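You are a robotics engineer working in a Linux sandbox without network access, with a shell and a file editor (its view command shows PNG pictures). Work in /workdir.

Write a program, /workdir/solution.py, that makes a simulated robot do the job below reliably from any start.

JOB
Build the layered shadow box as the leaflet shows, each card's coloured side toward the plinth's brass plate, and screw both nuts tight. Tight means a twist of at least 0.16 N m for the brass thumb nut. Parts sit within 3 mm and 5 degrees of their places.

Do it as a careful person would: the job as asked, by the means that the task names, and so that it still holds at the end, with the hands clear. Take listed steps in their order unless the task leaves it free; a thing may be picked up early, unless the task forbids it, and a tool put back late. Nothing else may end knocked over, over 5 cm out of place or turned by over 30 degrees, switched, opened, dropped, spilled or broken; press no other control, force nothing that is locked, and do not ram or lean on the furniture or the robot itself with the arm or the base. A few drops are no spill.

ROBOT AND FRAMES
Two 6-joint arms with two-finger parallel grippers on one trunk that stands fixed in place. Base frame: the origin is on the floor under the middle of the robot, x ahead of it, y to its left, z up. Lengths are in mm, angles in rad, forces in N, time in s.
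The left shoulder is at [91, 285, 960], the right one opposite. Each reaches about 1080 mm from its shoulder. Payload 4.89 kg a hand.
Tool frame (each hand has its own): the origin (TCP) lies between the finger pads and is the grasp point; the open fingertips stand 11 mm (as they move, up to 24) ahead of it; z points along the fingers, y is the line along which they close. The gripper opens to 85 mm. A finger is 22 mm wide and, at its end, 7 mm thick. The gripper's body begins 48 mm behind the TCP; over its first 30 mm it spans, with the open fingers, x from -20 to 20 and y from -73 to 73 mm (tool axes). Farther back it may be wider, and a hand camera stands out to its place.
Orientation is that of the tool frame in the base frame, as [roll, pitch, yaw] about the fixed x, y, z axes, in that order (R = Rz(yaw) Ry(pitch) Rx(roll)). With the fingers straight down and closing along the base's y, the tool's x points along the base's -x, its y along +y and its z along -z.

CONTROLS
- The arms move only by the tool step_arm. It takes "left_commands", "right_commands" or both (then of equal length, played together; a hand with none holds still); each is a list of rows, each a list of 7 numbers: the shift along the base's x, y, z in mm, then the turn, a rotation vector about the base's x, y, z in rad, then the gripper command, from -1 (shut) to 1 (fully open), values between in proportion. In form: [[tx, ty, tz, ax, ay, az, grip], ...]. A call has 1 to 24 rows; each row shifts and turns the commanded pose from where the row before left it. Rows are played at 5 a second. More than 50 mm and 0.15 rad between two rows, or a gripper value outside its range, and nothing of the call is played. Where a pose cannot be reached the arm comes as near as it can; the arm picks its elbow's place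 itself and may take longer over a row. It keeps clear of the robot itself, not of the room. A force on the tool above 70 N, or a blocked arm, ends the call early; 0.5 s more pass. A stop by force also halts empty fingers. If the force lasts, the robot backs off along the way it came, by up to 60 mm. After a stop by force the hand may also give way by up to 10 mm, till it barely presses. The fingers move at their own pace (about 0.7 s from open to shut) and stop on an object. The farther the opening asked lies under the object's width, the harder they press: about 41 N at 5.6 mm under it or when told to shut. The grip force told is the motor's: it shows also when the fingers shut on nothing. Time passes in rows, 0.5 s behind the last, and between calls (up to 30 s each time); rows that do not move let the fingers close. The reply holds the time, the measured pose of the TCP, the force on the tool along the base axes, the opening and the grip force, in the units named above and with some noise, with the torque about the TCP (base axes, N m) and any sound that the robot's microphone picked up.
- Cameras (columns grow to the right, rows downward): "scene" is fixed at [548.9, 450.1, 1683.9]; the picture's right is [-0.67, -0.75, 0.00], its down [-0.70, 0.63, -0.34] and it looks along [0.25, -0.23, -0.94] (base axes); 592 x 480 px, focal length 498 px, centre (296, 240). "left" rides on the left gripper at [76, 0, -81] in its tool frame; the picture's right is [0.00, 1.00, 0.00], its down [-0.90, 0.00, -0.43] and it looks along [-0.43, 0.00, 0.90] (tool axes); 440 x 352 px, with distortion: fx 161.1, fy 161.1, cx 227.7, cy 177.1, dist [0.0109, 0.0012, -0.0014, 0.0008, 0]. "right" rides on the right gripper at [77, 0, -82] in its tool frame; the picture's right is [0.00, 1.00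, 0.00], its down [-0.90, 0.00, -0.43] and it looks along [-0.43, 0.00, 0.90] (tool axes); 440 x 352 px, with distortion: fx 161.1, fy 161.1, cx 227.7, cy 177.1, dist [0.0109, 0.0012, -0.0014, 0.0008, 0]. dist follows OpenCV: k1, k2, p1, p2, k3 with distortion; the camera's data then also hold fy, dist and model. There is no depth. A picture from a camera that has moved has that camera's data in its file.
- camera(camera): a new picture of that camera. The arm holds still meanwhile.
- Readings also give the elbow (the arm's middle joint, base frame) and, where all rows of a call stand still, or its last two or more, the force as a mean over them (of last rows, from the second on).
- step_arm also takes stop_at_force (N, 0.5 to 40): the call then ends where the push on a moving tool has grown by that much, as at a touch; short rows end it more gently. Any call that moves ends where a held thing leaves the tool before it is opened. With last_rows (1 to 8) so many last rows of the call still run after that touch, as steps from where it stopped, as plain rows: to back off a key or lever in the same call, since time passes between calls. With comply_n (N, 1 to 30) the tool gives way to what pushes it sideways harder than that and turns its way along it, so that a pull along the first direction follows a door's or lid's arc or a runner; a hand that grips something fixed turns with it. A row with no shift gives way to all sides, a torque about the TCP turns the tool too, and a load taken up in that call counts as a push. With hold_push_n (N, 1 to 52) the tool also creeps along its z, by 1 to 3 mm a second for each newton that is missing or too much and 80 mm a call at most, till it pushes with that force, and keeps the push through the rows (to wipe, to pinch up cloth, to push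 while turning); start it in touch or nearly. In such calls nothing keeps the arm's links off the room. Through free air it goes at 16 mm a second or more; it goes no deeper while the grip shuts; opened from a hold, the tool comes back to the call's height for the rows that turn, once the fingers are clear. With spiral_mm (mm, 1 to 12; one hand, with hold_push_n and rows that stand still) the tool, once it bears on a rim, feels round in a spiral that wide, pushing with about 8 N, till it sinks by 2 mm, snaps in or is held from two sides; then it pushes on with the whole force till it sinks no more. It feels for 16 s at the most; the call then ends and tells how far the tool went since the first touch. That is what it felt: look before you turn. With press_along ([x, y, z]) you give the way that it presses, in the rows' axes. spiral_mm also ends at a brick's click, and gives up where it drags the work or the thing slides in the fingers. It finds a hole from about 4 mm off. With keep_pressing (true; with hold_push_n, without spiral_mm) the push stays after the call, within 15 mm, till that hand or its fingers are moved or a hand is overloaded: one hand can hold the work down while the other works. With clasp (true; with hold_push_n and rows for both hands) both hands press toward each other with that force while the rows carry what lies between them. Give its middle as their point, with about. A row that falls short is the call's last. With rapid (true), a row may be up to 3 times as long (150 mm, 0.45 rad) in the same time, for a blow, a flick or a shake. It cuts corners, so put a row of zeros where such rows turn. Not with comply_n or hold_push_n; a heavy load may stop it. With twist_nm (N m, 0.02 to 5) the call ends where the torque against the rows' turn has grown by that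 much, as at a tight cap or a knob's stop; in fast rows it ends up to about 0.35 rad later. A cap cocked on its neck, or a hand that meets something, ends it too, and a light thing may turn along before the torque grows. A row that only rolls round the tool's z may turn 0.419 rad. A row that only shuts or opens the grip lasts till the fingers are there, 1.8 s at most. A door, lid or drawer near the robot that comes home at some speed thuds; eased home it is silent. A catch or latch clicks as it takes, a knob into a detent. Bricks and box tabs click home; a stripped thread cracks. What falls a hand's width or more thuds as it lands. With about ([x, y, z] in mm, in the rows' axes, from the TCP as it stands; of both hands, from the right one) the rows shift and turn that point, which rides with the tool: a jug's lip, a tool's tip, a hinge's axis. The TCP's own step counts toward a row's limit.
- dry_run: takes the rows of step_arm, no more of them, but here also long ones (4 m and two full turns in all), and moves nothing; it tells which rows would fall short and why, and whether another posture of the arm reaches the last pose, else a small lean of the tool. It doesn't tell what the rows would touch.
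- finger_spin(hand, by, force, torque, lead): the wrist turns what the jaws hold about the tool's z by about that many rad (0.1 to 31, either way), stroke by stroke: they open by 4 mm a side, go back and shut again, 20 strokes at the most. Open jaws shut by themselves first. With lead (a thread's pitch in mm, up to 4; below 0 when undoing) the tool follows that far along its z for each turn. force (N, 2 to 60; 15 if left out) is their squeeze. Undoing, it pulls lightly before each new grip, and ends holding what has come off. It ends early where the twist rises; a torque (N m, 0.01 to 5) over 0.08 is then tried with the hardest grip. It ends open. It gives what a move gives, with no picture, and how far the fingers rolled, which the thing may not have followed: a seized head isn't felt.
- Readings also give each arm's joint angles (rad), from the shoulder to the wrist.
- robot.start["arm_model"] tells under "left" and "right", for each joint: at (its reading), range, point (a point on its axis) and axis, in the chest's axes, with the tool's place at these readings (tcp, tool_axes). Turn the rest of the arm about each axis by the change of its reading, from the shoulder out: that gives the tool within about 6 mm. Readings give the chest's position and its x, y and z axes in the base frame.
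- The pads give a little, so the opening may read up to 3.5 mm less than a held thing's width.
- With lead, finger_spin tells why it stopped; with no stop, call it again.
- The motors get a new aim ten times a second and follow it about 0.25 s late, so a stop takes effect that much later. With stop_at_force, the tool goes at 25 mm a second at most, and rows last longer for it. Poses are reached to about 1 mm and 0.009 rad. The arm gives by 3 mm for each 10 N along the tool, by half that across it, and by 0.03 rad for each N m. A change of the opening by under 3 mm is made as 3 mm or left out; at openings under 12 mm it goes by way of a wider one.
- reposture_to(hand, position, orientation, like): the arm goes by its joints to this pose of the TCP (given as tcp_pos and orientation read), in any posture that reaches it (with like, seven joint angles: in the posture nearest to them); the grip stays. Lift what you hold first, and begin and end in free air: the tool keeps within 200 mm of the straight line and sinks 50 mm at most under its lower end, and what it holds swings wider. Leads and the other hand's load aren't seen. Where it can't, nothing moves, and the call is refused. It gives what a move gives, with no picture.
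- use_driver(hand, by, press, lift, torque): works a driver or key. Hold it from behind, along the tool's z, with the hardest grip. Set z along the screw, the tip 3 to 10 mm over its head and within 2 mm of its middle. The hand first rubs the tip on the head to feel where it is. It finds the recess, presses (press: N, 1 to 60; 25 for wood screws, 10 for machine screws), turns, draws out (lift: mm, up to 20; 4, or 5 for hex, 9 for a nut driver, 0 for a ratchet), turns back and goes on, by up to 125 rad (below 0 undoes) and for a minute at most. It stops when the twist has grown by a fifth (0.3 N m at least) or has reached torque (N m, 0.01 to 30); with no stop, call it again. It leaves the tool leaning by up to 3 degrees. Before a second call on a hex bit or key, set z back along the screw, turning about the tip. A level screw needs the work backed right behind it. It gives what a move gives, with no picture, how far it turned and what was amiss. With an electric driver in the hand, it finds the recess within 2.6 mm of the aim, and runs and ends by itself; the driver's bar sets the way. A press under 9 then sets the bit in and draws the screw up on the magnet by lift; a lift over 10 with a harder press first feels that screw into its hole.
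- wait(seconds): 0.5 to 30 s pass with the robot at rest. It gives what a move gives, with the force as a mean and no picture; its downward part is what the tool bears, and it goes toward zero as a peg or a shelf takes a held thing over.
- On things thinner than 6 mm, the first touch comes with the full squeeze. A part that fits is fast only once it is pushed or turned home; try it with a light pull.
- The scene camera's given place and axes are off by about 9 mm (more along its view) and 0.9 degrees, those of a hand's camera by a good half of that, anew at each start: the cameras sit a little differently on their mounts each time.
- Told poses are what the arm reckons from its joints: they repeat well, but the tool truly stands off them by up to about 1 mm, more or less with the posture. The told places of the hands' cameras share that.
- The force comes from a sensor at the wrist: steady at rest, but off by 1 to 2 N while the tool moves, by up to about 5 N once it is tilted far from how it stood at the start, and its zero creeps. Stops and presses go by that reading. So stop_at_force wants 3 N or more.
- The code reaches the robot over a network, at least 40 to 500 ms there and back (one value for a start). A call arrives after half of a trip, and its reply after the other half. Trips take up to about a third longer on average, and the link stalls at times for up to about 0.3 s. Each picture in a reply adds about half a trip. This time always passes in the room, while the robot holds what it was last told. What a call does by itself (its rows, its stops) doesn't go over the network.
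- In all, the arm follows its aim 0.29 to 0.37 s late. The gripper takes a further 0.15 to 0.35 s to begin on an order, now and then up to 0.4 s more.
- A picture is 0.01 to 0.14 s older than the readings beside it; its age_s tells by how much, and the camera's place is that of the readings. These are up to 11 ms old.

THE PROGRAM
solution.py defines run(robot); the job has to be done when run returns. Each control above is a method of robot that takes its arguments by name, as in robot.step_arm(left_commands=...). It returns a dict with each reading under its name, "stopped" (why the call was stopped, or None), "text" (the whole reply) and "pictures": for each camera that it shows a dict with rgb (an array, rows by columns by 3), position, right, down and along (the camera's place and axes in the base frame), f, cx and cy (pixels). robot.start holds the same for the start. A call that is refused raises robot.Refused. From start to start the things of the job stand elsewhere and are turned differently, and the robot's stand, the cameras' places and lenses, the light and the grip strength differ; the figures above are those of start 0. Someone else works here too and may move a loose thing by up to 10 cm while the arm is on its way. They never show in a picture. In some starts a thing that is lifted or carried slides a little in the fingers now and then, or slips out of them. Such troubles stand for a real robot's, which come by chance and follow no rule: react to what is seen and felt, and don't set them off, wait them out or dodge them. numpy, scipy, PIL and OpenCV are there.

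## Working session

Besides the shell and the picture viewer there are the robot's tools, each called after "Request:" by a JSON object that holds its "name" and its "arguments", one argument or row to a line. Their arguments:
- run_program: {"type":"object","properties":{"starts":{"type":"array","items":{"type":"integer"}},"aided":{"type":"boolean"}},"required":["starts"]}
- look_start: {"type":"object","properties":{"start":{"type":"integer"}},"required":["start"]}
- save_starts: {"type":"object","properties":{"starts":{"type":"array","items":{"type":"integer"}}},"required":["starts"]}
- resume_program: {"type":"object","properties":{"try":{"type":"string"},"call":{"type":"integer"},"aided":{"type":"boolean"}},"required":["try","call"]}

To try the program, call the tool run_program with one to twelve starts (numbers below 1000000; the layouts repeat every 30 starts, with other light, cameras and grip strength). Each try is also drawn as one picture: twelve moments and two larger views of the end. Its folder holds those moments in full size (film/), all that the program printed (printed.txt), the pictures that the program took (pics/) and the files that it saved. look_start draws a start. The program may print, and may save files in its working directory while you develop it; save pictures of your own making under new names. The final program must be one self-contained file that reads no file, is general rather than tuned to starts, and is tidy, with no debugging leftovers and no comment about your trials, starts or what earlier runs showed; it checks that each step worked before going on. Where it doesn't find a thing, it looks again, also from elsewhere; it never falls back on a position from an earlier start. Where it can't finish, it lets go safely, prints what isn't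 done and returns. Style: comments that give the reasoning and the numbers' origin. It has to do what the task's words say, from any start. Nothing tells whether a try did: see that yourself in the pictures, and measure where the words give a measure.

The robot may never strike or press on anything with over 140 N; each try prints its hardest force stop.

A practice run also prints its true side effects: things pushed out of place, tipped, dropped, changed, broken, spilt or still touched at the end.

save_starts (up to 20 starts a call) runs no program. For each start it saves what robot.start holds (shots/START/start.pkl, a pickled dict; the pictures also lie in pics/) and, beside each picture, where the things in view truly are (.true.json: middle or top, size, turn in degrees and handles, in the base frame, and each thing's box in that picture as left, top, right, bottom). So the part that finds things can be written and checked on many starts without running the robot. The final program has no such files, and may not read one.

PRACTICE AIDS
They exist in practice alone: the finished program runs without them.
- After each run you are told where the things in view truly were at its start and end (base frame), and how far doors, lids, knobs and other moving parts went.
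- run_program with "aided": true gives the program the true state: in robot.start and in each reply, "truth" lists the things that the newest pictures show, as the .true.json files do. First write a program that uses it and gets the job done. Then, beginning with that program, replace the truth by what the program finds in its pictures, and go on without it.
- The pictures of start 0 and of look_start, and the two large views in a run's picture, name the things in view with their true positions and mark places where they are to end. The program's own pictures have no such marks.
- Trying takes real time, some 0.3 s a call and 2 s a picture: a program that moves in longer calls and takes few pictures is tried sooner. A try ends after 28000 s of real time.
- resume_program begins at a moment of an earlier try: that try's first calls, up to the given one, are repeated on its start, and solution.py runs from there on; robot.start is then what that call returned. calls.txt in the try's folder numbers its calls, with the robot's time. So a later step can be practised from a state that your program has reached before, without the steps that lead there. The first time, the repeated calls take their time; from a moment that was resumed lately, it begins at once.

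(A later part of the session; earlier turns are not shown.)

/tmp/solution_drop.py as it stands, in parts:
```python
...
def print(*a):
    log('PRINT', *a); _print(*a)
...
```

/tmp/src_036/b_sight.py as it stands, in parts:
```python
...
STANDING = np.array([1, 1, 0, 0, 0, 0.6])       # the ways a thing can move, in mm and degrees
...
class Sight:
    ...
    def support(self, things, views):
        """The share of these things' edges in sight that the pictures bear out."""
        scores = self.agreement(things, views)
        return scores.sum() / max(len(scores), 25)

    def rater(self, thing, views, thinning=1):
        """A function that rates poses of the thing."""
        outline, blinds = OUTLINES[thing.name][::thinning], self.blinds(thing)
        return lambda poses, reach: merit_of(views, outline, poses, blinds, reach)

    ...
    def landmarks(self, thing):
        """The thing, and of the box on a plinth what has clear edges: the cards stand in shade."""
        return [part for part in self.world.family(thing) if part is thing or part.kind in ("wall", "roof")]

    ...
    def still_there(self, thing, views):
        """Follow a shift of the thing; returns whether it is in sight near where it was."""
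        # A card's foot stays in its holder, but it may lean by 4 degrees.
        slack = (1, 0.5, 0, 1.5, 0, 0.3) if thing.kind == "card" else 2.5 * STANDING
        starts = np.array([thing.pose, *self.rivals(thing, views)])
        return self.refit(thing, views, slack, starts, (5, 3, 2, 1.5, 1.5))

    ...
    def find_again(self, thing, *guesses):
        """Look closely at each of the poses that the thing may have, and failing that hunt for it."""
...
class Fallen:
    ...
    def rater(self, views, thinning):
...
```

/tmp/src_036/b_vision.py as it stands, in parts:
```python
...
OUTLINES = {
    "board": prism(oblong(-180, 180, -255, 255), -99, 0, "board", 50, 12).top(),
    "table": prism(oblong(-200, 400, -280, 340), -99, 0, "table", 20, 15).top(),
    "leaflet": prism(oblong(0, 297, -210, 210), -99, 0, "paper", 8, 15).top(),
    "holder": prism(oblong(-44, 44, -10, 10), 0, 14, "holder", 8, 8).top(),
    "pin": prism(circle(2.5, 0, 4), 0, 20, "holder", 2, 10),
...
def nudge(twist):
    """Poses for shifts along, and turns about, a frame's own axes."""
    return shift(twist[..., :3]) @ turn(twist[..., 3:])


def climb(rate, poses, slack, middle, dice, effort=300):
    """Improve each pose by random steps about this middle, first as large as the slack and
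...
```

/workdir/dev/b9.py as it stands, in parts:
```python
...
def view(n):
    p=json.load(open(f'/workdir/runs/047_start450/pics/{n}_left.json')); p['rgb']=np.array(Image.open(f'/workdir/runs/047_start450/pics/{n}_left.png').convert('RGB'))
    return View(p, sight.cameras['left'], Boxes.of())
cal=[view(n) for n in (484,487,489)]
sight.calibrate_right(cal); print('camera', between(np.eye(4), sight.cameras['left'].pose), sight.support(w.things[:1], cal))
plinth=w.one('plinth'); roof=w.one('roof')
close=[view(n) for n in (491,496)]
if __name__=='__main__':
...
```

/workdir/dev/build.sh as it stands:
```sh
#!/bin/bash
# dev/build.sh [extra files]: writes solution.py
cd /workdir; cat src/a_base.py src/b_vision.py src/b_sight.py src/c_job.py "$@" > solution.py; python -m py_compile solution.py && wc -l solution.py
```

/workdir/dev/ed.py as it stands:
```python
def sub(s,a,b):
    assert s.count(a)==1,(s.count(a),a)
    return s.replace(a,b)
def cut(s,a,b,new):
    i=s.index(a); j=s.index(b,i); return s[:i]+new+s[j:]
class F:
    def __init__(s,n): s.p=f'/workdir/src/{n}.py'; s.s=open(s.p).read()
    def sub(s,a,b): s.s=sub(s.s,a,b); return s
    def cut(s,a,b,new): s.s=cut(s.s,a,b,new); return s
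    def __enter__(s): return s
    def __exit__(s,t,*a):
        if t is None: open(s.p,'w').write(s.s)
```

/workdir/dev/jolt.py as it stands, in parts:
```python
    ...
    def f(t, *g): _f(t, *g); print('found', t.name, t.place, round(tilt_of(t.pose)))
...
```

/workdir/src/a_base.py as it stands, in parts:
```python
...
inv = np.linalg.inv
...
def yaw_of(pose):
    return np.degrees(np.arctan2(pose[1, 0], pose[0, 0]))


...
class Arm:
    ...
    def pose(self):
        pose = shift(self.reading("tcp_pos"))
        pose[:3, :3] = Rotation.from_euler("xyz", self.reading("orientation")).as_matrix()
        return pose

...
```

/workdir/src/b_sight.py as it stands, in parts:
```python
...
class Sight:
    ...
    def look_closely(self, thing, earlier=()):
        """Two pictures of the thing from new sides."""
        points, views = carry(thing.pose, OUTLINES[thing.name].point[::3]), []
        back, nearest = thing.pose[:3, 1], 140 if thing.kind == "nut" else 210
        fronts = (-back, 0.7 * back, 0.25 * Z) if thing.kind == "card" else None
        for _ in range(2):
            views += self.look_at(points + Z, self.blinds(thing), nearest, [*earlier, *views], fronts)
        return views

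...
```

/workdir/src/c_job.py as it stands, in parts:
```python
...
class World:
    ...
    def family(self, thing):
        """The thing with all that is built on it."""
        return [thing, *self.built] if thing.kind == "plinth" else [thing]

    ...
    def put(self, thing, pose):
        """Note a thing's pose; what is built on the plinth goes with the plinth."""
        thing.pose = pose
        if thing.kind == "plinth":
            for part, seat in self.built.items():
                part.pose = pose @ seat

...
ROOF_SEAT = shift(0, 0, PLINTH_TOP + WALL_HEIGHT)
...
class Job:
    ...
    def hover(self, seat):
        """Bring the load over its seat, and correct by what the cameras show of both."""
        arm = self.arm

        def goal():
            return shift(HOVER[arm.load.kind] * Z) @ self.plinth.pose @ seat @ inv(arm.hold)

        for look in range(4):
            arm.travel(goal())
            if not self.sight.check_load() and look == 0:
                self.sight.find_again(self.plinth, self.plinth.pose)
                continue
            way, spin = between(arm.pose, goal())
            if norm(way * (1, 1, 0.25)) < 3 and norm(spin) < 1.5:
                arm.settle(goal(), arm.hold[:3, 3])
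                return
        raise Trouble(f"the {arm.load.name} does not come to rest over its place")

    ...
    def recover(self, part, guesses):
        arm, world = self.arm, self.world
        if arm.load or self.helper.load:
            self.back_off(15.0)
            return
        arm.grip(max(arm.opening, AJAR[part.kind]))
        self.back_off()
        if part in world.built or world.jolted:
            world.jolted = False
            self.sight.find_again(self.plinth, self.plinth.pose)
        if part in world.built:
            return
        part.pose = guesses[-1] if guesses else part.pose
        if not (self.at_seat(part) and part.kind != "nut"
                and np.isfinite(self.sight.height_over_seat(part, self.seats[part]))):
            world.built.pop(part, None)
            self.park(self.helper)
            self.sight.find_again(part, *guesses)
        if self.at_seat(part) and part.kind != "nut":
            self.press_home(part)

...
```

View /tmp/m47.png

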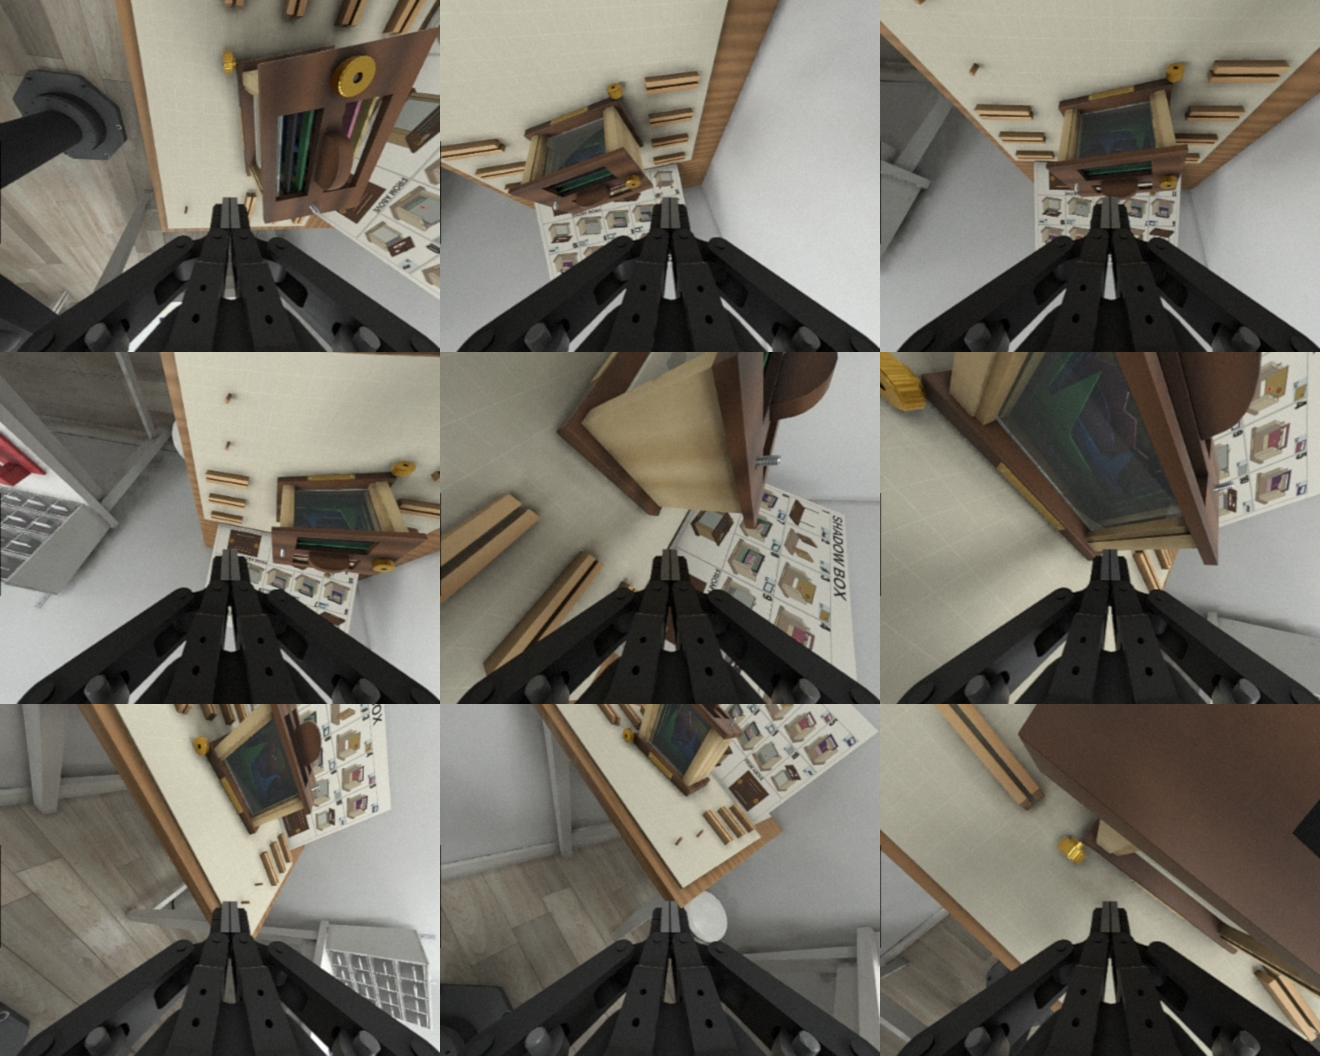

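```bash
cd /workdir; sed -i 's/for n in (484,487,489)\]/for n in (487,489,491)]/; s/close=\[view(n) for n in (491,496)\]/close=[view(n) for n in (496,498)]; far=[view(n) for n in (500,502)]/' dev/b9.py
cat >> dev/b9.py <<'EOF'
    def wide(self, thing, views, n, spreads, keep):
        top = next((part for part in self.world.family(thing) if part.kind == "roof"), thing)
        rate = self.rater(top, views, 1 + len(OUTLINES[top.name].point) // 100)
        twists = self.dice.uniform(-1, 1, (n, 6)) * (1, 1, 0, 0, 0, 0.3) * (self.dice.random((n, 6)) < 0.7)
        starts = top.pose @ nudge(twists * self.dice.choice(spreads, (n, 1)))
        best = climb(rate, starts[np.argsort(-rate(starts, 4.0))[:keep]], 4 * STANDING, top.middle, self.dice)
        return best[:2] @ inv(top.pose) @ thing.pose
    for name, vs in (('close', close), ('close+far', close+far), ('cal', cal), ('all', cal+close+far)):
        for n, spreads, keep in ((600,(15,50),8),(6000,(100,),16)):
            for seed in range(3):
                sight.dice=np.random.default_rng(seed); w.put(plinth,P); t=time.time()
                sight.rivals=lambda th,v: wide(sight,th,v,n,spreads,keep)
                ok=sight.still_there(plinth, vs)
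                print(name, n, ok, plinth.place, round(yaw_of(plinth.pose),1), round(sight.support(sight.landmarks(plinth), vs),2), round(time.time()-t,1))
EOF
export OMP_NUM_THREADS=1 OPENBLAS_NUM_THREADS=1; cd /tmp; time python /workdir/dev/b9.py
```

```text
camera (array([-1. ,  4.4, -2.9]), array([ 0.5,  0.2, -1. ])) 0.5846225263871094
still False [855. 255. 749.] -89.99999999999999 0.08335956581130595
close 600 False [855. 255. 749.] -90.0 0.08 0.6
close 600 False [855. 255. 749.] -90.0 0.08 0.6
close 600 False [855. 255. 749.] -90.0 0.08 0.6
close 6000 False [855. 255. 749.] -90.0 0.08 1.3
close 6000 False [855. 255. 749.] -90.0 0.08 1.2
close 6000 False [855. 255. 749.] -90.0 0.08 1.2
close+far 600 False [855. 255. 749.] -90.0 0.1 1.1
close+far 600 False [855. 255. 749.] -90.0 0.1 1.1
close+far 600 False [855. 255. 749.] -90.0 0.1 1.1
close+far 6000 False [855. 255. 749.] -90.0 0.1 2.3
close+far 6000 False [855. 255. 749.] -90.0 0.1 2.2
close+far 6000 False [855. 255. 749.] -90.0 0.1 2.3
cal 600 True [814.5 272.4 749. ] -75.7 0.46 1.1
cal 600 True [814.5 272.4 749. ] -75.7 0.46 1.1
cal 600 True [814.4 272.5 749. ] -75.7 0.46 1.1
cal 6000 True [814.5 272.5 749. ] -75.7 0.46 2.2
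cal 6000 True [814.5 272.5 749. ] -75.7 0.46 2.2
cal 6000 True [814.5 272.4 749. ] -75.7 0.46 2.1
all 600 True [814.8 272.1 749. ] -75.9 0.31 2.1
all 600 True [814.8 272.1 749. ] -75.9 0.31 2.1
all 600 True [814.8 272.1 749. ] -75.9 0.31 2.2
all 6000 True [814.8 272.1 749. ] -75.9 0.31 4.4
all 6000 True [814.8 272.1 749. ] -75.9 0.31 4.6
all 6000 True [814.8 272.1 749. ] -75.9 0.31 4.6
real	0m50.304s
user	0m49.421s
sys	0m0.856s
```

```bash
cd /workdir; cat > /tmp/b10.py <<'EOF'
__name__='x'
exec(open('/workdir/dev/b9.py').read())
for name, vs in (('496',[view(496)]),('498',[view(498)]),('far',far),('close',close)):
    w.put(plinth,P)
    rate = sight.rater(roof, vs, 2)
    tw = sight.dice.uniform(-1,1,(40000,6))*(150,150,0,0,0,60)
    starts = roof.pose @ nudge(tw)
    best = climb(rate, starts[np.argsort(-rate(starts, 4.0))[:24]], 4 * STANDING, roof.middle, sight.dice)
    for b in best[:2]:
        w.put(plinth, b@inv(ROOF_SEAT))
        print(name, plinth.place, round(yaw_of(plinth.pose),1), [round(sight.support([t], vs),2) for t in sight.landmarks(plinth)])
EOF
export OMP_NUM_THREADS=1 OPENBLAS_NUM_THREADS=1; cd /tmp; time python /tmp/b10.py; sed -n '484,506p' /workdir/runs/047_start450/calls.txt
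```

```text
camera (array([-1. ,  4.4, -2.9]), array([ 0.5,  0.2, -1. ])) 0.5846225263871094
496 [805.1 345.7 749. ] -93.6 [np.float64(0.02), np.float64(0.02), np.float64(0.0), np.float64(0.06)]
496 [801.2 261.8 749. ] -81.5 [np.float64(0.09), np.float64(0.08), np.float64(0.0), np.float64(0.19)]
498 [955.3 290.4 749. ] -112.0 [np.float64(0.02), np.float64(0.04), np.float64(0.0), np.float64(0.06)]
498 [959.3 282.3 749. ] -112.5 [np.float64(0.03), np.float64(0.02), np.float64(0.01), np.float64(0.06)]
far [798.1 266.9 749. ] -72.2 [np.float64(0.15), np.float64(0.4), np.float64(0.47), np.float64(0.24)]
far [786.7 303.1 749. ] -74.1 [np.float64(0.14), np.float64(0.08), np.float64(0.09), np.float64(0.18)]
close [808.3 266.4 749. ] -72.6 [np.float64(0.16), np.float64(0.2), np.float64(0.19), np.float64(0.17)]
close [808.6 266.5 749. ] -72.5 [np.float64(0.16), np.float64(0.23), np.float64(0.2), np.float64(0.17)]
484 1285.7 s step_arm
485 1287.8 s step_arm
486 1287.9 s camera
487 1290.2 s step_arm
488 1290.3 s camera
489 1293.1 s step_arm
490 1293.1 s camera
491 1295.9 s step_arm
492 1296.0 s camera
493 1302.0 s step_arm
494 1303.2 s step_arm
495 1303.3 s camera
496 1304.5 s step_arm
497 1305.6 s step_arm
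498 1306.7 s step_arm
499 1307.8 s step_arm
500 1309.3 s step_arm
501 1310.2 s step_arm
502 1311.8 s step_arm
503 1312.9 s step_arm
504 1314.5 s step_arm
505 1314.6 s camera
506 1316.1 s step_arm
real	0m38.361s
user	0m32.068s
sys	0m6.207s
```

```bash
cd /workdir; python - <<'EOF'
exec(open('/workdir/dev/ed.py').read())
with F('b_sight') as f:
    f.sub('''        back, nearest = thing.pose[:3, 1], 140 if thing.kind == "nut" else 210
''','''        back, nearest = thing.pose[:3, 1], 140 if thing.kind == "nut" else 210
        if thing.kind == "plinth" and self.world.jolted:        # it may have been pushed toward the hand
            nearest = 340
''')
with F('c_job') as f:
    f.sub('''            world.jolted = False
            self.sight.find_again(self.plinth, self.plinth.pose)
''','''            self.sight.find_again(self.plinth, self.plinth.pose)
            world.jolted = False
''')
EOF
dev/build.sh dev/jolt.py
```

```text
2873 solution.py
```

Request:
{"name": "resume_program", "arguments": {
  "try": "043_start450",
  "call": 435
}}

```text
start 450: the program ran to its end; ended at 1278 s after 58 calls; force stops 0; side effects: scene nut1 is still touched; picture: runs/048_start450/film.png
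truly, at the start (base frame, mm): weighted plinth middle [855.0, 255.0, 820.0], turned -90.0 degrees; grooved side wall middle [719.0, 73.0, 799.0], turned 180.0 degrees; grooved side wall middle [659.0, 73.0, 799.0], turned 0.0 degrees; yellow sky card middle [790.0, 437.0, 799.0], turned -90.0 degrees; pink mountain card middle [795.0, 73.0, 799.0], turned -90.0 degrees; purple hill card middle [930.0, 437.0, 799.0], turned -90.0 degrees; blue sail card middle [930.0, 73.0, 799.0], turned -90.0 degrees; green tree card middle [860.0, 437.0, 799.0], turned -90.0 degrees; black grass card middle [720.0, 437.0, 799.0], turned -90.0 degrees; clear pane middle [862.0, 73.0, 799.0], turned -90.0 degrees; crested roof middle [694.0, 255.0, 768.0], turned -90.0 degrees; brass thumb nut middle [635.0, 558.0, 747.0], turned 175.0 degrees; brass thumb nut middle [822.0, 420.0, 756.0], turned 10.0 degrees
truly, at the end (base frame, mm): weighted plinth middle [812.0, 272.0, 820.0], turned -76.0 degrees; grooved side wall middle [828.0, 207.0, 819.0], turned 104.0 degrees; grooved side wall middle [795.0, 337.0, 819.0], turned -76.0 degrees; yellow sky card middle [852.0, 283.0, 819.0], turned -76.0 degrees; pink mountain card middle [839.0, 279.0, 819.0], turned -76.0 degrees; purple hill card middle [825.0, 276.0, 819.0], turned -76.0 degrees; blue sail card middle [812.0, 272.0, 819.0], turned -76.0 degrees; green tree card middle [798.0, 269.0, 819.0], turned -76.0 degrees; black grass card middle [784.0, 266.0, 819.0], turned -76.0 degrees; clear pane middle [771.0, 263.0, 819.0], turned -76.0 degrees; crested roof middle [812.0, 272.0, 889.0], turned -75.0 degrees; brass thumb nut middle [795.0, 340.0, 885.0], turned 39.0 degrees; brass thumb nut middle [829.0, 204.0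, 891.0], turned 135.0 degrees; cream project board middle [790.0, 255.0, 754.0], turned -90.0 degrees; shadow box leaflet middle [1079.0, 255.0, 873.0], turned -90.0 degrees
found plinth [813.8 274.1 749. ] 0
found nut [726.7 339.2 761.3] 91
-75.96896816523767
found nut [669.2 236.1 749. ] 0
on the rod
```

```bash
cd /workdir; export OMP_NUM_THREADS=1 OPENBLAS_NUM_THREADS=1; awk 'length>116 {print FILENAME": "FNR}' src/*.py; grep -n "print(" src/*.py; grep -n "open(\|np.load\|pickle\|truth\|imwrite\|\.save" src/*.py; (cd /tmp; timeout 550 python /workdir/dev/mock.py 0 9 2>&1 | tail -12); dev/build.sh; python -m pyflakes solution.py 2>&1 | head; tail -5 solution.py
```

```text
src/c_job.py:491:                print(f"Looking for it, because {trouble}.")
src/c_job.py:494:                print(f"Trying again, because {trouble}.")
src/c_job.py:1008:        print(f"Stopped, because {reason}. Not fitted: {', '.join(left.elements())}.")
src/c_job.py:1010:        print("The shadow box is built and both nuts are tight.")
== start 0 |   !! t=86.3 wall expected [855. 188. 769.] is |   !! t=86.3 wall expected [855. 322. 769.] is   at nut [670. 255. 749.] 0 10   at nut [670. 255. 749.] 0 11 | OK | sim 715.6 calls 206 cpu 40.9
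== start 9   at plinth [870. 305. 749.] 0 1 |   !! t=99.2 plinth expected [870. 305. 749.] is |   !! t=99.2 wall expected [870. 238. 769.] is |   !! t=99.2 wall expected [870. 372. 769.] is   at nut [720. 305. 749.] 0 10   at nut [720. 305. 749.] 0 11 | OK | sim 712.0 calls 210 cpu 33.4
2838 solution.py
python3.13: No module named pyflakes
        left.subtract(part.name for part in job.world.built)
        print(f"Stopped, because {reason}. Not fitted: {', '.join(left.elements())}.")
    else:
        print("The shadow box is built and both nuts are tight.")
    job.withdraw()
```

Request:
{"name": "run_program", "arguments": {
  "starts": [481,484,487,490,493,496,499,502,505,508]
}}

```text
start 481: the program ran to its end; ended at 1118 s after 393 calls; force stops 0; side effects: none; picture: runs/049_start481/film.png
truly, at the start (base frame, mm): weighted plinth middle [855.0, 255.0, 820.0], turned -90.0 degrees; grooved side wall middle [719.0, 73.0, 799.0], turned 180.0 degrees; grooved side wall middle [659.0, 73.0, 799.0], turned 0.0 degrees; yellow sky card middle [790.0, 437.0, 799.0], turned -90.0 degrees; pink mountain card middle [795.0, 73.0, 799.0], turned -90.0 degrees; purple hill card middle [930.0, 437.0, 799.0], turned -90.0 degrees; blue sail card middle [930.0, 73.0, 799.0], turned -90.0 degrees; green tree card middle [860.0, 437.0, 799.0], turned -90.0 degrees; black grass card middle [720.0, 437.0, 799.0], turned -90.0 degrees; clear pane middle [862.0, 73.0, 799.0], turned -90.0 degrees; crested roof middle [694.0, 255.0, 768.0], turned -90.0 degrees; brass thumb nut middle [828.0, 525.0, 752.0], turned 175.0 degrees; brass thumb nut middle [825.0, 381.0, 756.0], turned 149.0 degrees
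truly, at the end (base frame, mm): weighted plinth middle [855.0, 255.0, 820.0], turned -90.0 degrees; grooved side wall middle [855.0, 188.0, 819.0], turned 90.0 degrees; grooved side wall middle [855.0, 322.0, 819.0], turned -90.0 degrees; yellow sky card middle [897.0, 255.0, 819.0], turned -90.0 degrees; pink mountain card middle [883.0, 254.0, 819.0], turned -90.0 degrees; purple hill card middle [869.0, 256.0, 819.0], turned -90.0 degrees; blue sail card middle [855.0, 255.0, 819.0], turned -90.0 degrees; green tree card middle [842.0, 255.0, 819.0], turned -90.0 degrees; black grass card middle [827.0, 255.0, 819.0], turned -90.0 degrees; clear pane middle [813.0, 254.0, 819.0], turned -90.0 degrees; crested roof middle [855.0, 255.0, 889.0], turned 90.0 degrees; brass thumb nut middle [855.0, 185.0, 885.0], turned -160.0 degrees; brass thumb nut middle [855.0, 325.0, 885.0], turned -176.0 degrees
Trying again, because the nut is not where it was.
Looking for it, because the nut slipped out of the fingers.
The shadow box is built and both nuts are tight.

start 484: the program ran to its end; ended at 1088 s after 359 calls; force stops 0; side effects: none; picture: runs/049_start484/film.png
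truly, at the start (base frame, mm): weighted plinth middle [855.0, 255.0, 820.0], turned -90.0 degrees; grooved side wall middle [719.0, 73.0, 799.0], turned 180.0 degrees; grooved side wall middle [659.0, 73.0, 799.0], turned 0.0 degrees; yellow sky card middle [790.0, 437.0, 799.0], turned -90.0 degrees; pink mountain card middle [795.0, 73.0, 799.0], turned -90.0 degrees; purple hill card middle [930.0, 437.0, 799.0], turned -90.0 degrees; blue sail card middle [930.0, 73.0, 799.0], turned -90.0 degrees; green tree card middle [860.0, 437.0, 799.0], turned -90.0 degrees; black grass card middle [720.0, 437.0, 799.0], turned -90.0 degrees; clear pane middle [862.0, 73.0, 799.0], turned -90.0 degrees; crested roof middle [694.0, 255.0, 768.0], turned -90.0 degrees; brass thumb nut middle [818.0, 557.0, 747.0], turned 111.0 degrees; brass thumb nut middle [601.0, 510.0, 749.0], turned 160.0 degrees; cream project board middle [790.0, 255.0, 754.0], turned -90.0 degrees
truly, at the end (base frame, mm): weighted plinth middle [851.0, 258.0, 820.0], turned -91.0 degrees; grooved side wall middle [850.0, 191.0, 819.0], turned 89.0 degrees; grooved side wall middle [852.0, 325.0, 819.0], turned -91.0 degrees; yellow sky card middle [893.0, 257.0, 819.0], turned -91.0 degrees; pink mountain card middle [879.0, 257.0, 819.0], turned -91.0 degrees; purple hill card middle [865.0, 258.0, 819.0], turned -91.0 degrees; blue sail card middle [851.0, 257.0, 819.0], turned -91.0 degrees; green tree card middle [837.0, 258.0, 819.0], turned -91.0 degrees; black grass card middle [823.0, 259.0, 819.0], turned -91.0 degrees; clear pane middle [809.0, 258.0, 819.0], turned -91.0 degrees; crested roof middle [852.0, 258.0, 889.0], turned 89.0 degrees; brass thumb nut middle [850.0, 188.0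, 885.0], turned 145.0 degrees; brass thumb nut middle [852.0, 328.0, 885.0], turned -19.0 degrees
The shadow box is built and both nuts are tight.

start 487: the program ran to its end; ended at 1040 s after 351 calls; force stops 0; side effects: none; picture: runs/049_start487/film.png
truly, at the start (base frame, mm): weighted plinth middle [855.0, 255.0, 820.0], turned -90.0 degrees; grooved side wall middle [719.0, 73.0, 799.0], turned 180.0 degrees; grooved side wall middle [659.0, 73.0, 799.0], turned 0.0 degrees; yellow sky card middle [790.0, 437.0, 799.0], turned -90.0 degrees; pink mountain card middle [795.0, 73.0, 799.0], turned -90.0 degrees; purple hill card middle [930.0, 437.0, 799.0], turned -90.0 degrees; blue sail card middle [930.0, 73.0, 799.0], turned -90.0 degrees; green tree card middle [860.0, 437.0, 799.0], turned -90.0 degrees; black grass card middle [720.0, 437.0, 799.0], turned -90.0 degrees; clear pane middle [862.0, 73.0, 799.0], turned -90.0 degrees; crested roof middle [694.0, 255.0, 768.0], turned -90.0 degrees; brass thumb nut middle [647.0, 523.0, 747.0], turned 152.0 degrees; brass thumb nut middle [894.0, 442.0, 756.0], turned 13.0 degrees
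truly, at the end (base frame, mm): weighted plinth middle [855.0, 255.0, 820.0], turned -90.0 degrees; grooved side wall middle [855.0, 188.0, 819.0], turned 90.0 degrees; grooved side wall middle [854.0, 322.0, 819.0], turned -90.0 degrees; yellow sky card middle [897.0, 255.0, 819.0], turned -90.0 degrees; pink mountain card middle [883.0, 255.0, 819.0], turned -90.0 degrees; purple hill card middle [869.0, 256.0, 819.0], turned -90.0 degrees; blue sail card middle [855.0, 256.0, 819.0], turned -90.0 degrees; green tree card middle [841.0, 255.0, 819.0], turned -90.0 degrees; black grass card middle [827.0, 255.0, 819.0], turned -90.0 degrees; clear pane middle [813.0, 255.0, 819.0], turned -89.0 degrees; crested roof middle [854.0, 256.0, 889.0], turned 90.0 degrees; brass thumb nut middle [854.0, 325.0, 885.0], turned 128.0 degrees; brass thumb nut middle [855.0, 185.0, 885.0], turned -13.0 degrees
The shadow box is built and both nuts are tight.

start 490: the program ran to its end; ended at 926 s after 335 calls; force stops 0; side effects: none; picture: runs/049_start490/film.png
truly, at the start (base frame, mm): weighted plinth middle [855.0, 255.0, 820.0], turned -90.0 degrees; grooved side wall middle [719.0, 73.0, 799.0], turned 180.0 degrees; grooved side wall middle [659.0, 73.0, 799.0], turned 0.0 degrees; yellow sky card middle [790.0, 437.0, 799.0], turned -90.0 degrees; pink mountain card middle [795.0, 73.0, 799.0], turned -90.0 degrees; purple hill card middle [930.0, 437.0, 799.0], turned -90.0 degrees; blue sail card middle [930.0, 73.0, 799.0], turned -90.0 degrees; green tree card middle [860.0, 437.0, 799.0], turned -90.0 degrees; black grass card middle [720.0, 437.0, 799.0], turned -90.0 degrees; clear pane middle [862.0, 73.0, 799.0],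 turned -90.0 degrees; crested roof middle [694.0, 255.0, 768.0], turned -90.0 degrees; brass thumb nut middle [749.0, 448.0, 756.0], turned -17.0 degrees; brass thumb nut middle [618.0, 381.0, 756.0], turned -78.0 degrees
truly, at the end (base frame, mm): weighted plinth middle [861.0, 259.0, 820.0], turned -85.0 degrees; grooved side wall middle [867.0, 193.0, 819.0], turned 95.0 degrees; grooved side wall middle [855.0, 326.0, 819.0], turned -85.0 degrees; yellow sky card middle [903.0, 263.0, 819.0], turned -85.0 degrees; pink mountain card middle [889.0, 262.0, 819.0], turned -85.0 degrees; purple hill card middle [875.0, 261.0, 819.0], turned -85.0 degrees; blue sail card middle [861.0, 259.0, 819.0], turned -85.0 degrees; green tree card middle [847.0, 258.0, 819.0], turned -85.0 degrees; black grass card middle [833.0, 256.0, 819.0], turned -85.0 degrees; clear pane middle [819.0, 255.0, 819.0], turned -85.0 degrees; crested roof middle [861.0, 259.0, 889.0], turned 95.0 degrees; brass thumb nut middle [867.0, 190.0, 885.0], turned 26.0 degrees; brass thumb nut middle [854.0, 329.0, 885.0], turned -100.0 degrees
The shadow box is built and both nuts are tight.

start 493: the program ran to its end; ended at 1033 s after 369 calls; force stops 0; side effects: none; picture: runs/049_start493/film.png
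truly, at the start (base frame, mm): weighted plinth middle [838.0, 320.0, 820.0], turned 86.0 degrees; grooved side wall middle [719.0, 123.0, 799.0], turned 180.0 degrees; grooved side wall middle [659.0, 123.0, 799.0], turned 0.0 degrees; yellow sky card middle [790.0, 487.0, 799.0], turned -90.0 degrees; pink mountain card middle [795.0, 123.0, 799.0], turned -90.0 degrees; purple hill card middle [930.0, 487.0, 799.0], turned -90.0 degrees; blue sail card middle [930.0, 123.0, 799.0], turned -90.0 degrees; green tree card middle [860.0, 487.0, 799.0], turned -90.0 degrees; black grass card middle [720.0, 487.0, 799.0], turned -90.0 degrees; clear pane middle [862.0, 123.0, 799.0], turned -90.0 degrees; crested roof middle [694.0, 305.0, 768.0], turned -90.0 degrees; brass thumb nut middle [624.0, 534.0, 756.0], turned -155.0 degrees; brass thumb nut middle [687.0, 549.0, 756.0], turned 141.0 degrees; cream project board middle [790.0, 305.0, 754.0], turned -90.0 degrees
truly, at the end (base frame, mm): weighted plinth middle [838.0, 320.0, 820.0], turned 86.0 degrees; grooved side wall middle [834.0, 253.0, 819.0], turned 86.0 degrees; grooved side wall middle [843.0, 387.0, 819.0], turned -93.0 degrees; yellow sky card middle [797.0, 322.0, 819.0], turned 86.0 degrees; pink mountain card middle [810.0, 322.0, 819.0], turned 86.0 degrees; purple hill card middle [824.0, 321.0, 819.0], turned 86.0 degrees; blue sail card middle [838.0, 321.0, 819.0], turned 86.0 degrees; green tree card middle [852.0, 319.0, 819.0], turned 86.0 degrees; black grass card middle [866.0, 318.0, 819.0], turned 87.0 degrees; clear pane middle [880.0, 317.0, 819.0], turned 86.0 degrees; crested roof middle [839.0, 321.0, 889.0], turned 86.0 degrees; brass thumb nut middle [834.0, 250.0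, 885.0], turned 178.0 degrees; brass thumb nut middle [843.0, 390.0, 885.0], turned 112.0 degrees; cream project board middle [790.0, 305.0, 754.0], turned -90.0 degrees
The shadow box is built and both nuts are tight.

start 496: the program ran to its end; ended at 928 s after 326 calls; force stops 0; side effects: none; picture: runs/049_start496/film.png
truly, at the start (base frame, mm): weighted plinth middle [855.0, 305.0, 820.0], turned -90.0 degrees; grooved side wall middle [719.0, 123.0, 799.0], turned 180.0 degrees; grooved side wall middle [659.0, 123.0, 799.0], turned 0.0 degrees; yellow sky card middle [790.0, 487.0, 799.0], turned -90.0 degrees; pink mountain card middle [795.0, 123.0, 799.0], turned -90.0 degrees; purple hill card middle [930.0, 487.0, 799.0], turned -90.0 degrees; blue sail card middle [930.0, 123.0, 799.0], turned -90.0 degrees; green tree card middle [860.0, 487.0, 799.0], turned -90.0 degrees; black grass card middle [720.0, 487.0, 799.0], turned -90.0 degrees; clear pane middle [862.0, 123.0, 799.0], turned -90.0 degrees; crested roof middle [694.0, 305.0, 768.0], turned -90.0 degrees; brass thumb nut middle [751.0, 485.0, 756.0], turned -160.0 degrees; brass thumb nut middle [623.0, 458.0, 756.0], turned -177.0 degrees; cream project board middle [790.0, 305.0, 754.0], turned -90.0 degrees
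truly, at the end (base frame, mm): weighted plinth middle [855.0, 305.0, 820.0], turned -89.0 degrees; grooved side wall middle [856.0, 238.0, 819.0], turned 91.0 degrees; grooved side wall middle [854.0, 372.0, 819.0], turned -89.0 degrees; yellow sky card middle [898.0, 305.0, 819.0], turned -89.0 degrees; pink mountain card middle [883.0, 305.0, 819.0], turned -89.0 degrees; purple hill card middle [869.0, 305.0, 819.0], turned -89.0 degrees; blue sail card middle [856.0, 305.0, 819.0], turned -89.0 degrees; green tree card middle [841.0, 305.0, 819.0], turned -89.0 degrees; black grass card middle [828.0, 305.0, 819.0], turned -89.0 degrees; clear pane middle [814.0, 305.0, 819.0], turned -89.0 degrees; crested roof middle [855.0, 305.0, 889.0], turned -89.0 degrees; brass thumb nut middle [856.0, 235.0, 885.0], turned 175.0 degrees; brass thumb nut middle [854.0, 375.0, 885.0], turned 143.0 degrees
The shadow box is built and both nuts are tight.

start 499: the program ran to its end; ended at 978 s after 337 calls; force stops 0; side effects: none; picture: runs/049_start499/film.png
truly, at the start (base frame, mm): weighted plinth middle [855.0, 355.0, 820.0], turned -90.0 degrees; grooved side wall middle [719.0, 173.0, 799.0], turned 180.0 degrees; grooved side wall middle [659.0, 173.0, 799.0], turned 0.0 degrees; yellow sky card middle [790.0, 537.0, 799.0], turned -90.0 degrees; pink mountain card middle [795.0, 173.0, 799.0], turned -90.0 degrees; purple hill card middle [930.0, 537.0, 799.0], turned -90.0 degrees; blue sail card middle [930.0, 173.0, 799.0], turned -90.0 degrees; green tree card middle [860.0, 537.0, 799.0], turned -90.0 degrees; black grass card middle [720.0, 537.0, 799.0], turned -90.0 degrees; clear pane middle [862.0, 173.0, 799.0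], turned -90.0 degrees; crested roof middle [694.0, 355.0, 768.0], turned -90.0 degrees; brass thumb nut middle [682.0, 505.0, 756.0], turned 76.0 degrees; brass thumb nut middle [602.0, 549.0, 751.0], turned -105.0 degrees
truly, at the end (base frame, mm): weighted plinth middle [852.0, 354.0, 820.0], turned -87.0 degrees; grooved side wall middle [855.0, 287.0, 819.0], turned 93.0 degrees; grooved side wall middle [849.0, 421.0, 819.0], turned -87.0 degrees; yellow sky card middle [894.0, 355.0, 819.0], turned -87.0 degrees; pink mountain card middle [880.0, 354.0, 819.0], turned -87.0 degrees; purple hill card middle [866.0, 355.0, 819.0], turned -87.0 degrees; blue sail card middle [852.0, 354.0, 819.0], turned -87.0 degrees; green tree card middle [839.0, 353.0, 819.0], turned -87.0 degrees; black grass card middle [824.0, 353.0, 819.0], turned -87.0 degrees; clear pane middle [810.0, 353.0, 819.0], turned -87.0 degrees; crested roof middle [853.0, 353.0, 889.0], turned 93.0 degrees; brass thumb nut middle [849.0, 424.0, 885.0], turned 39.0 degrees; brass thumb nut middle [855.0, 284.0, 885.0], turned 109.0 degrees; red hole punch knob middle [820.0, -440.0, 848.0], slid to -0.0 (shut 0.0, open 12.0); cream project board middle [790.0, 355.0, 754.0], turned -90.0 degrees
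truly, parts that move: red hole punch knob slides from 0 (shut) to 12 (open) mm: -0 at the start, -0 to -0 on the way, -0 at the end
The shadow box is built and both nuts are tight.

start 502: the program ran to its end; ended at 1111 s after 432 calls; force stops 0; side effects: none; picture: runs/049_start502/film.png
truly, at the start (base frame, mm): weighted plinth middle [855.0, 255.0, 820.0], turned -90.0 degrees; grooved side wall middle [719.0, 73.0, 799.0], turned 180.0 degrees; grooved side wall middle [659.0, 73.0, 799.0], turned 0.0 degrees; yellow sky card middle [790.0, 437.0, 799.0], turned -90.0 degrees; pink mountain card middle [795.0, 73.0, 799.0], turned -90.0 degrees; purple hill card middle [930.0, 437.0, 799.0], turned -90.0 degrees; blue sail card middle [930.0, 73.0, 799.0], turned -90.0 degrees; green tree card middle [860.0, 437.0, 799.0], turned -90.0 degrees; black grass card middle [720.0, 437.0, 799.0], turned -90.0 degrees; clear pane middle [862.0, 73.0, 799.0], turned -90.0 degrees; crested roof middle [694.0, 255.0, 768.0], turned -90.0 degrees; brass thumb nut middle [852.0, 547.0, 747.0], turned -107.0 degrees; brass thumb nut middle [900.0, 431.0, 756.0], turned -162.0 degrees
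truly, at the end (base frame, mm): weighted plinth middle [855.0, 255.0, 820.0], turned -90.0 degrees; grooved side wall middle [855.0, 188.0, 819.0], turned 90.0 degrees; grooved side wall middle [855.0, 321.0, 819.0], turned -90.0 degrees; yellow sky card middle [897.0, 254.0, 819.0], turned -90.0 degrees; pink mountain card middle [882.0, 255.0, 819.0], turned -90.0 degrees; purple hill card middle [868.0, 255.0, 819.0], turned -90.0 degrees; blue sail card middle [855.0, 254.0, 819.0], turned -90.0 degrees; green tree card middle [841.0, 255.0, 819.0], turned -90.0 degrees; black grass card middle [826.0, 255.0, 819.0], turned -90.0 degrees; clear pane middle [813.0, 254.0, 819.0], turned -90.0 degrees; crested roof middle [854.0, 255.0, 889.0], turned 90.0 degrees; brass thumb nut middle [855.0, 325.0, 885.0], turned 26.0 degrees; brass thumb nut middle [855.0, 185.0, 885.0], turned 170.0 degrees
Looking for it, because the nut slipped out of the fingers.
Trying again, because the fingers closed to 0.0 mm on the nut.
The shadow box is built and both nuts are tight.

start 505: the program ran to its end; ended at 1099 s after 380 calls; force stops 0; side effects: none; picture: runs/049_start505/film.png
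truly, at the start (base frame, mm): weighted plinth middle [855.0, 255.0, 820.0], turned -90.0 degrees; grooved side wall middle [719.0, 73.0, 799.0], turned 180.0 degrees; grooved side wall middle [659.0, 73.0, 799.0], turned 0.0 degrees; yellow sky card middle [790.0, 437.0, 799.0], turned -90.0 degrees; pink mountain card middle [795.0, 73.0, 799.0], turned -90.0 degrees; purple hill card middle [930.0, 437.0, 799.0], turned -90.0 degrees; blue sail card middle [930.0, 73.0, 799.0], turned -90.0 degrees; green tree card middle [860.0, 437.0, 799.0], turned -90.0 degrees; black grass card middle [720.0, 437.0, 799.0], turned -90.0 degrees; clear pane middle [862.0, 73.0, 799.0], turned -90.0 degrees; crested roof middle [694.0, 255.0, 768.0], turned -90.0 degrees; brass thumb nut middle [620.0, 451.0, 756.0], turned 28.0 degrees; brass thumb nut middle [893.0, 404.0, 756.0], turned -140.0 degrees; cream project board middle [790.0, 255.0, 754.0], turned -90.0 degrees
truly, at the end (base frame, mm): weighted plinth middle [842.0, 244.0, 820.0], turned -82.0 degrees; grooved side wall middle [851.0, 178.0, 819.0], turned 99.0 degrees; grooved side wall middle [832.0, 310.0, 819.0], turned -82.0 degrees; yellow sky card middle [883.0, 250.0, 819.0], turned -82.0 degrees; pink mountain card middle [869.0, 248.0, 819.0], turned -82.0 degrees; purple hill card middle [855.0, 247.0, 819.0], turned -82.0 degrees; blue sail card middle [842.0, 245.0, 819.0], turned -82.0 degrees; green tree card middle [828.0, 242.0, 819.0], turned -82.0 degrees; black grass card middle [814.0, 241.0, 819.0], turned -82.0 degrees; clear pane middle [799.0, 238.0, 819.0], turned -82.0 degrees; crested roof middle [842.0, 244.0, 889.0], turned -82.0 degrees; brass thumb nut middle [832.0, 313.0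, 885.0], turned 9.0 degrees; brass thumb nut middle [852.0, 175.0, 885.0], turned 30.0 degrees
Trying again, because the green card is not where it was.
The shadow box is built and both nuts are tight.

start 508: the program ran to its end; ended at 1050 s after 354 calls; force stops 0; side effects: none; picture: runs/049_start508/film.png
truly, at the start (base frame, mm): weighted plinth middle [855.0, 255.0, 820.0], turned -90.0 degrees; grooved side wall middle [719.0, 73.0, 799.0], turned 180.0 degrees; grooved side wall middle [659.0, 73.0, 799.0], turned 0.0 degrees; yellow sky card middle [790.0, 437.0, 799.0], turned -90.0 degrees; pink mountain card middle [795.0, 73.0, 799.0], turned -90.0 degrees; purple hill card middle [930.0, 437.0, 799.0], turned -90.0 degrees; blue sail card middle [930.0, 73.0, 799.0], turned -90.0 degrees; green tree card middle [860.0, 437.0, 799.0], turned -90.0 degrees; black grass card middle [720.0, 437.0, 799.0], turned -90.0 degrees; clear pane middle [862.0, 73.0, 799.0], turned -90.0 degrees; crested roof middle [694.0, 255.0, 768.0], turned -90.0 degrees; brass thumb nut middle [623.0, 500.0, 756.0], turned 79.0 degrees; brass thumb nut middle [953.0, 309.0, 756.0], turned -164.0 degrees; cream project board middle [790.0, 255.0, 754.0], turned -90.0 degrees
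truly, at the end (base frame, mm): weighted plinth middle [854.0, 255.0, 820.0], turned -89.0 degrees; grooved side wall middle [854.0, 188.0, 819.0], turned 91.0 degrees; grooved side wall middle [854.0, 322.0, 819.0], turned -90.0 degrees; yellow sky card middle [896.0, 256.0, 819.0], turned -90.0 degrees; pink mountain card middle [882.0, 255.0, 819.0], turned -90.0 degrees; purple hill card middle [868.0, 256.0, 819.0], turned -90.0 degrees; blue sail card middle [854.0, 255.0, 819.0], turned -89.0 degrees; green tree card middle [840.0, 255.0, 819.0], turned -90.0 degrees; black grass card middle [826.0, 255.0, 819.0], turned -89.0 degrees; clear pane middle [812.0, 255.0, 819.0], turned -90.0 degrees; crested roof middle [854.0, 255.0, 889.0], turned -90.0 degrees; brass thumb nut middle [853.0, 325.0, 885.0], turned 54.0 degrees; brass thumb nut middle [855.0, 185.0, 885.0], turned 162.0 degrees
The shadow box is built and both nuts are tight.
```

View /workdir/runs/049_start505/film.png

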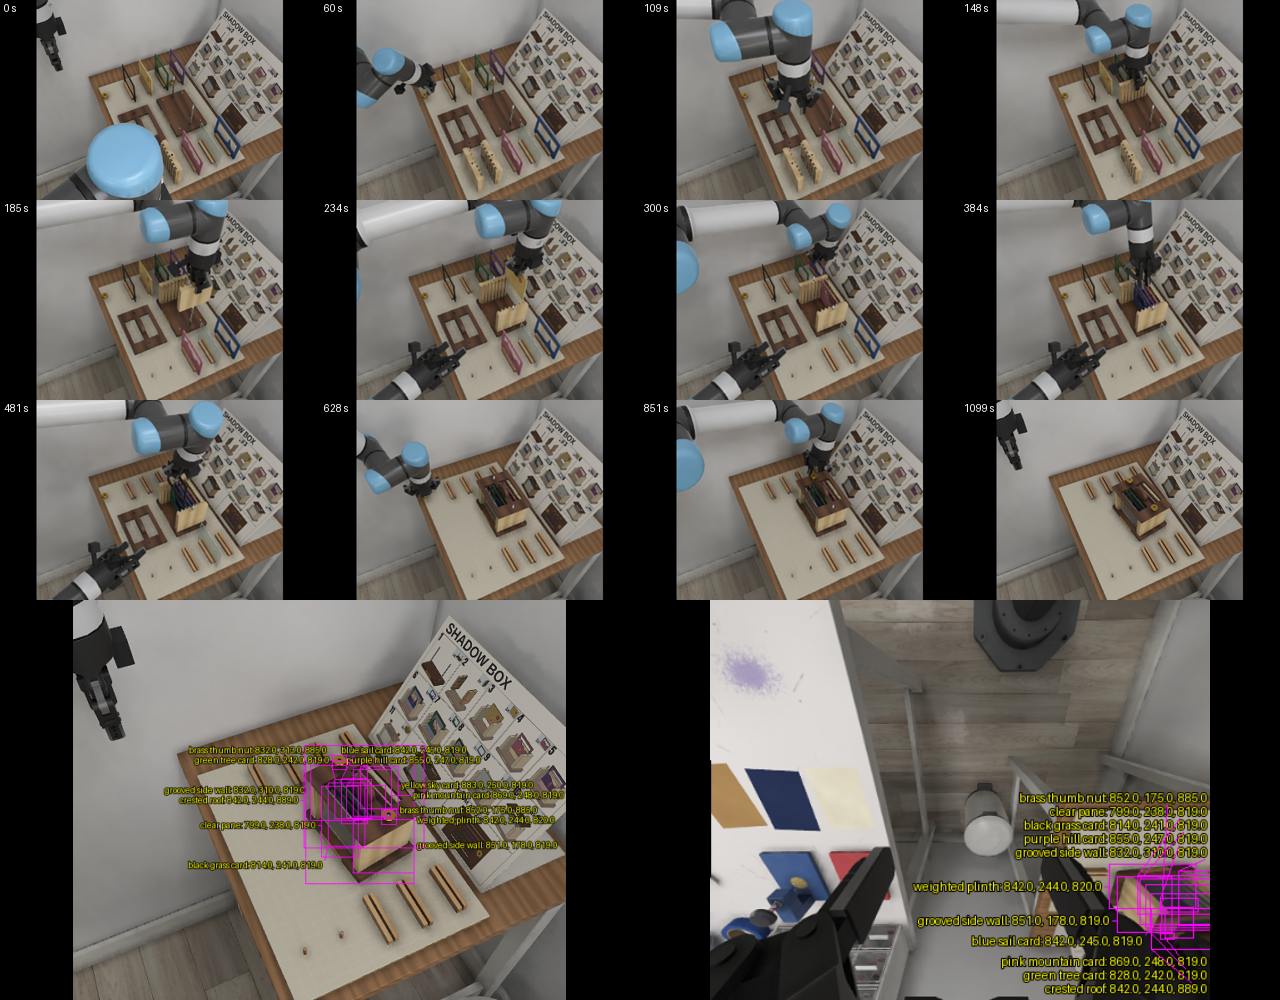

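```bash
cd /workdir; cmp solution.py runs/049_start481/solution.py && echo same; cp solution.py /tmp/solution_049.py; rm -rf /tmp/src_049; cp -r src /tmp/src_049; ls runs/049_start493 runs/049_start493/film; grep -n -i -E "\b(trial|tries|try [0-9]|start [0-9]|earlier run|debug|TODO|practice|truth)\b" solution.py; sed -n 1,60p solution.py
```

```text
same
runs/049_start493:
calls.txt
film
film.png
pics
printed.txt
solution.py

runs/049_start493/film:
00_0s.png
01_59s.png
02_95s.png
03_138s.png
04_172s.png
05_225s.png
06_280s.png
07_355s.png
08_439s.png
09_587s.png
10_815s.png
11_1033s.png
834:        tries = poses[:, None] @ shift(middle) @ steps @ shift(-middle)
835:        merit = rate(tries.reshape(-1, 4, 4), 2 + 0.3 * size * max(slack[:3])).reshape(len(poses), -1)
836:        poses = tries[np.arange(len(poses)), merit.argmax(1)]
"""Build the layered shadow box and screw its two thumb nuts tight.

The left arm does the work, because the right one cannot reach the plinth. The right hand
serves as a second camera that sees a carried card from the front. It also holds a part that
has been picked up after a fall, so that the left hand can take it by its top again.

All things are found by matching their outlines to the hand cameras' pictures. Each is looked
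at again before it is taken, over its place, and after it is let go.

Lengths are in mm and angles in degrees. A pose is a 4x4 matrix in the base frame.
"""
import collections
import contextlib
import copy
import itertools
import operator

import cv2
import numpy as np
from scipy.optimize import linear_sum_assignment
from scipy.sparse.csgraph import dijkstra
from scipy.spatial.transform import Rotation


class Trouble(Exception):
    """A step did not go as planned and may be tried again."""


class Slipped(Trouble):
    """The carried part has left the fingers."""


class NoWay(Trouble):
    """The arm cannot get there without touching something."""


class GiveUp(Exception):
    """The job cannot be finished."""


# ------------------------------------------------------------------------------- geometry

X, Y, Z = np.eye(3)
DOWN = np.diag([-1.0, 1.0, -1.0, 1.0])     # fingers straight down, camera toward the robot
norm = np.linalg.norm
inv = np.linalg.inv
first = operator.itemgetter(0)             # options are tuples that begin with their merit


def shift(x, y=None, z=None):
    """Pure translation, from three numbers or one vector; arrays give arrays of poses."""
    way = np.asarray(x, float) if y is None else np.stack(np.broadcast_arrays(x, y, z), -1)
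    poses = np.tile(np.eye(4), (*way.shape[:-1], 1, 1))
    poses[..., :3, 3] = way
    return poses


def turn(axis, angle=1.0):
    """Pure rotation by the rotation vector axis * angle; arrays give arrays of poses."""
    spin = np.asarray(angle, float)[..., None] * axis
```

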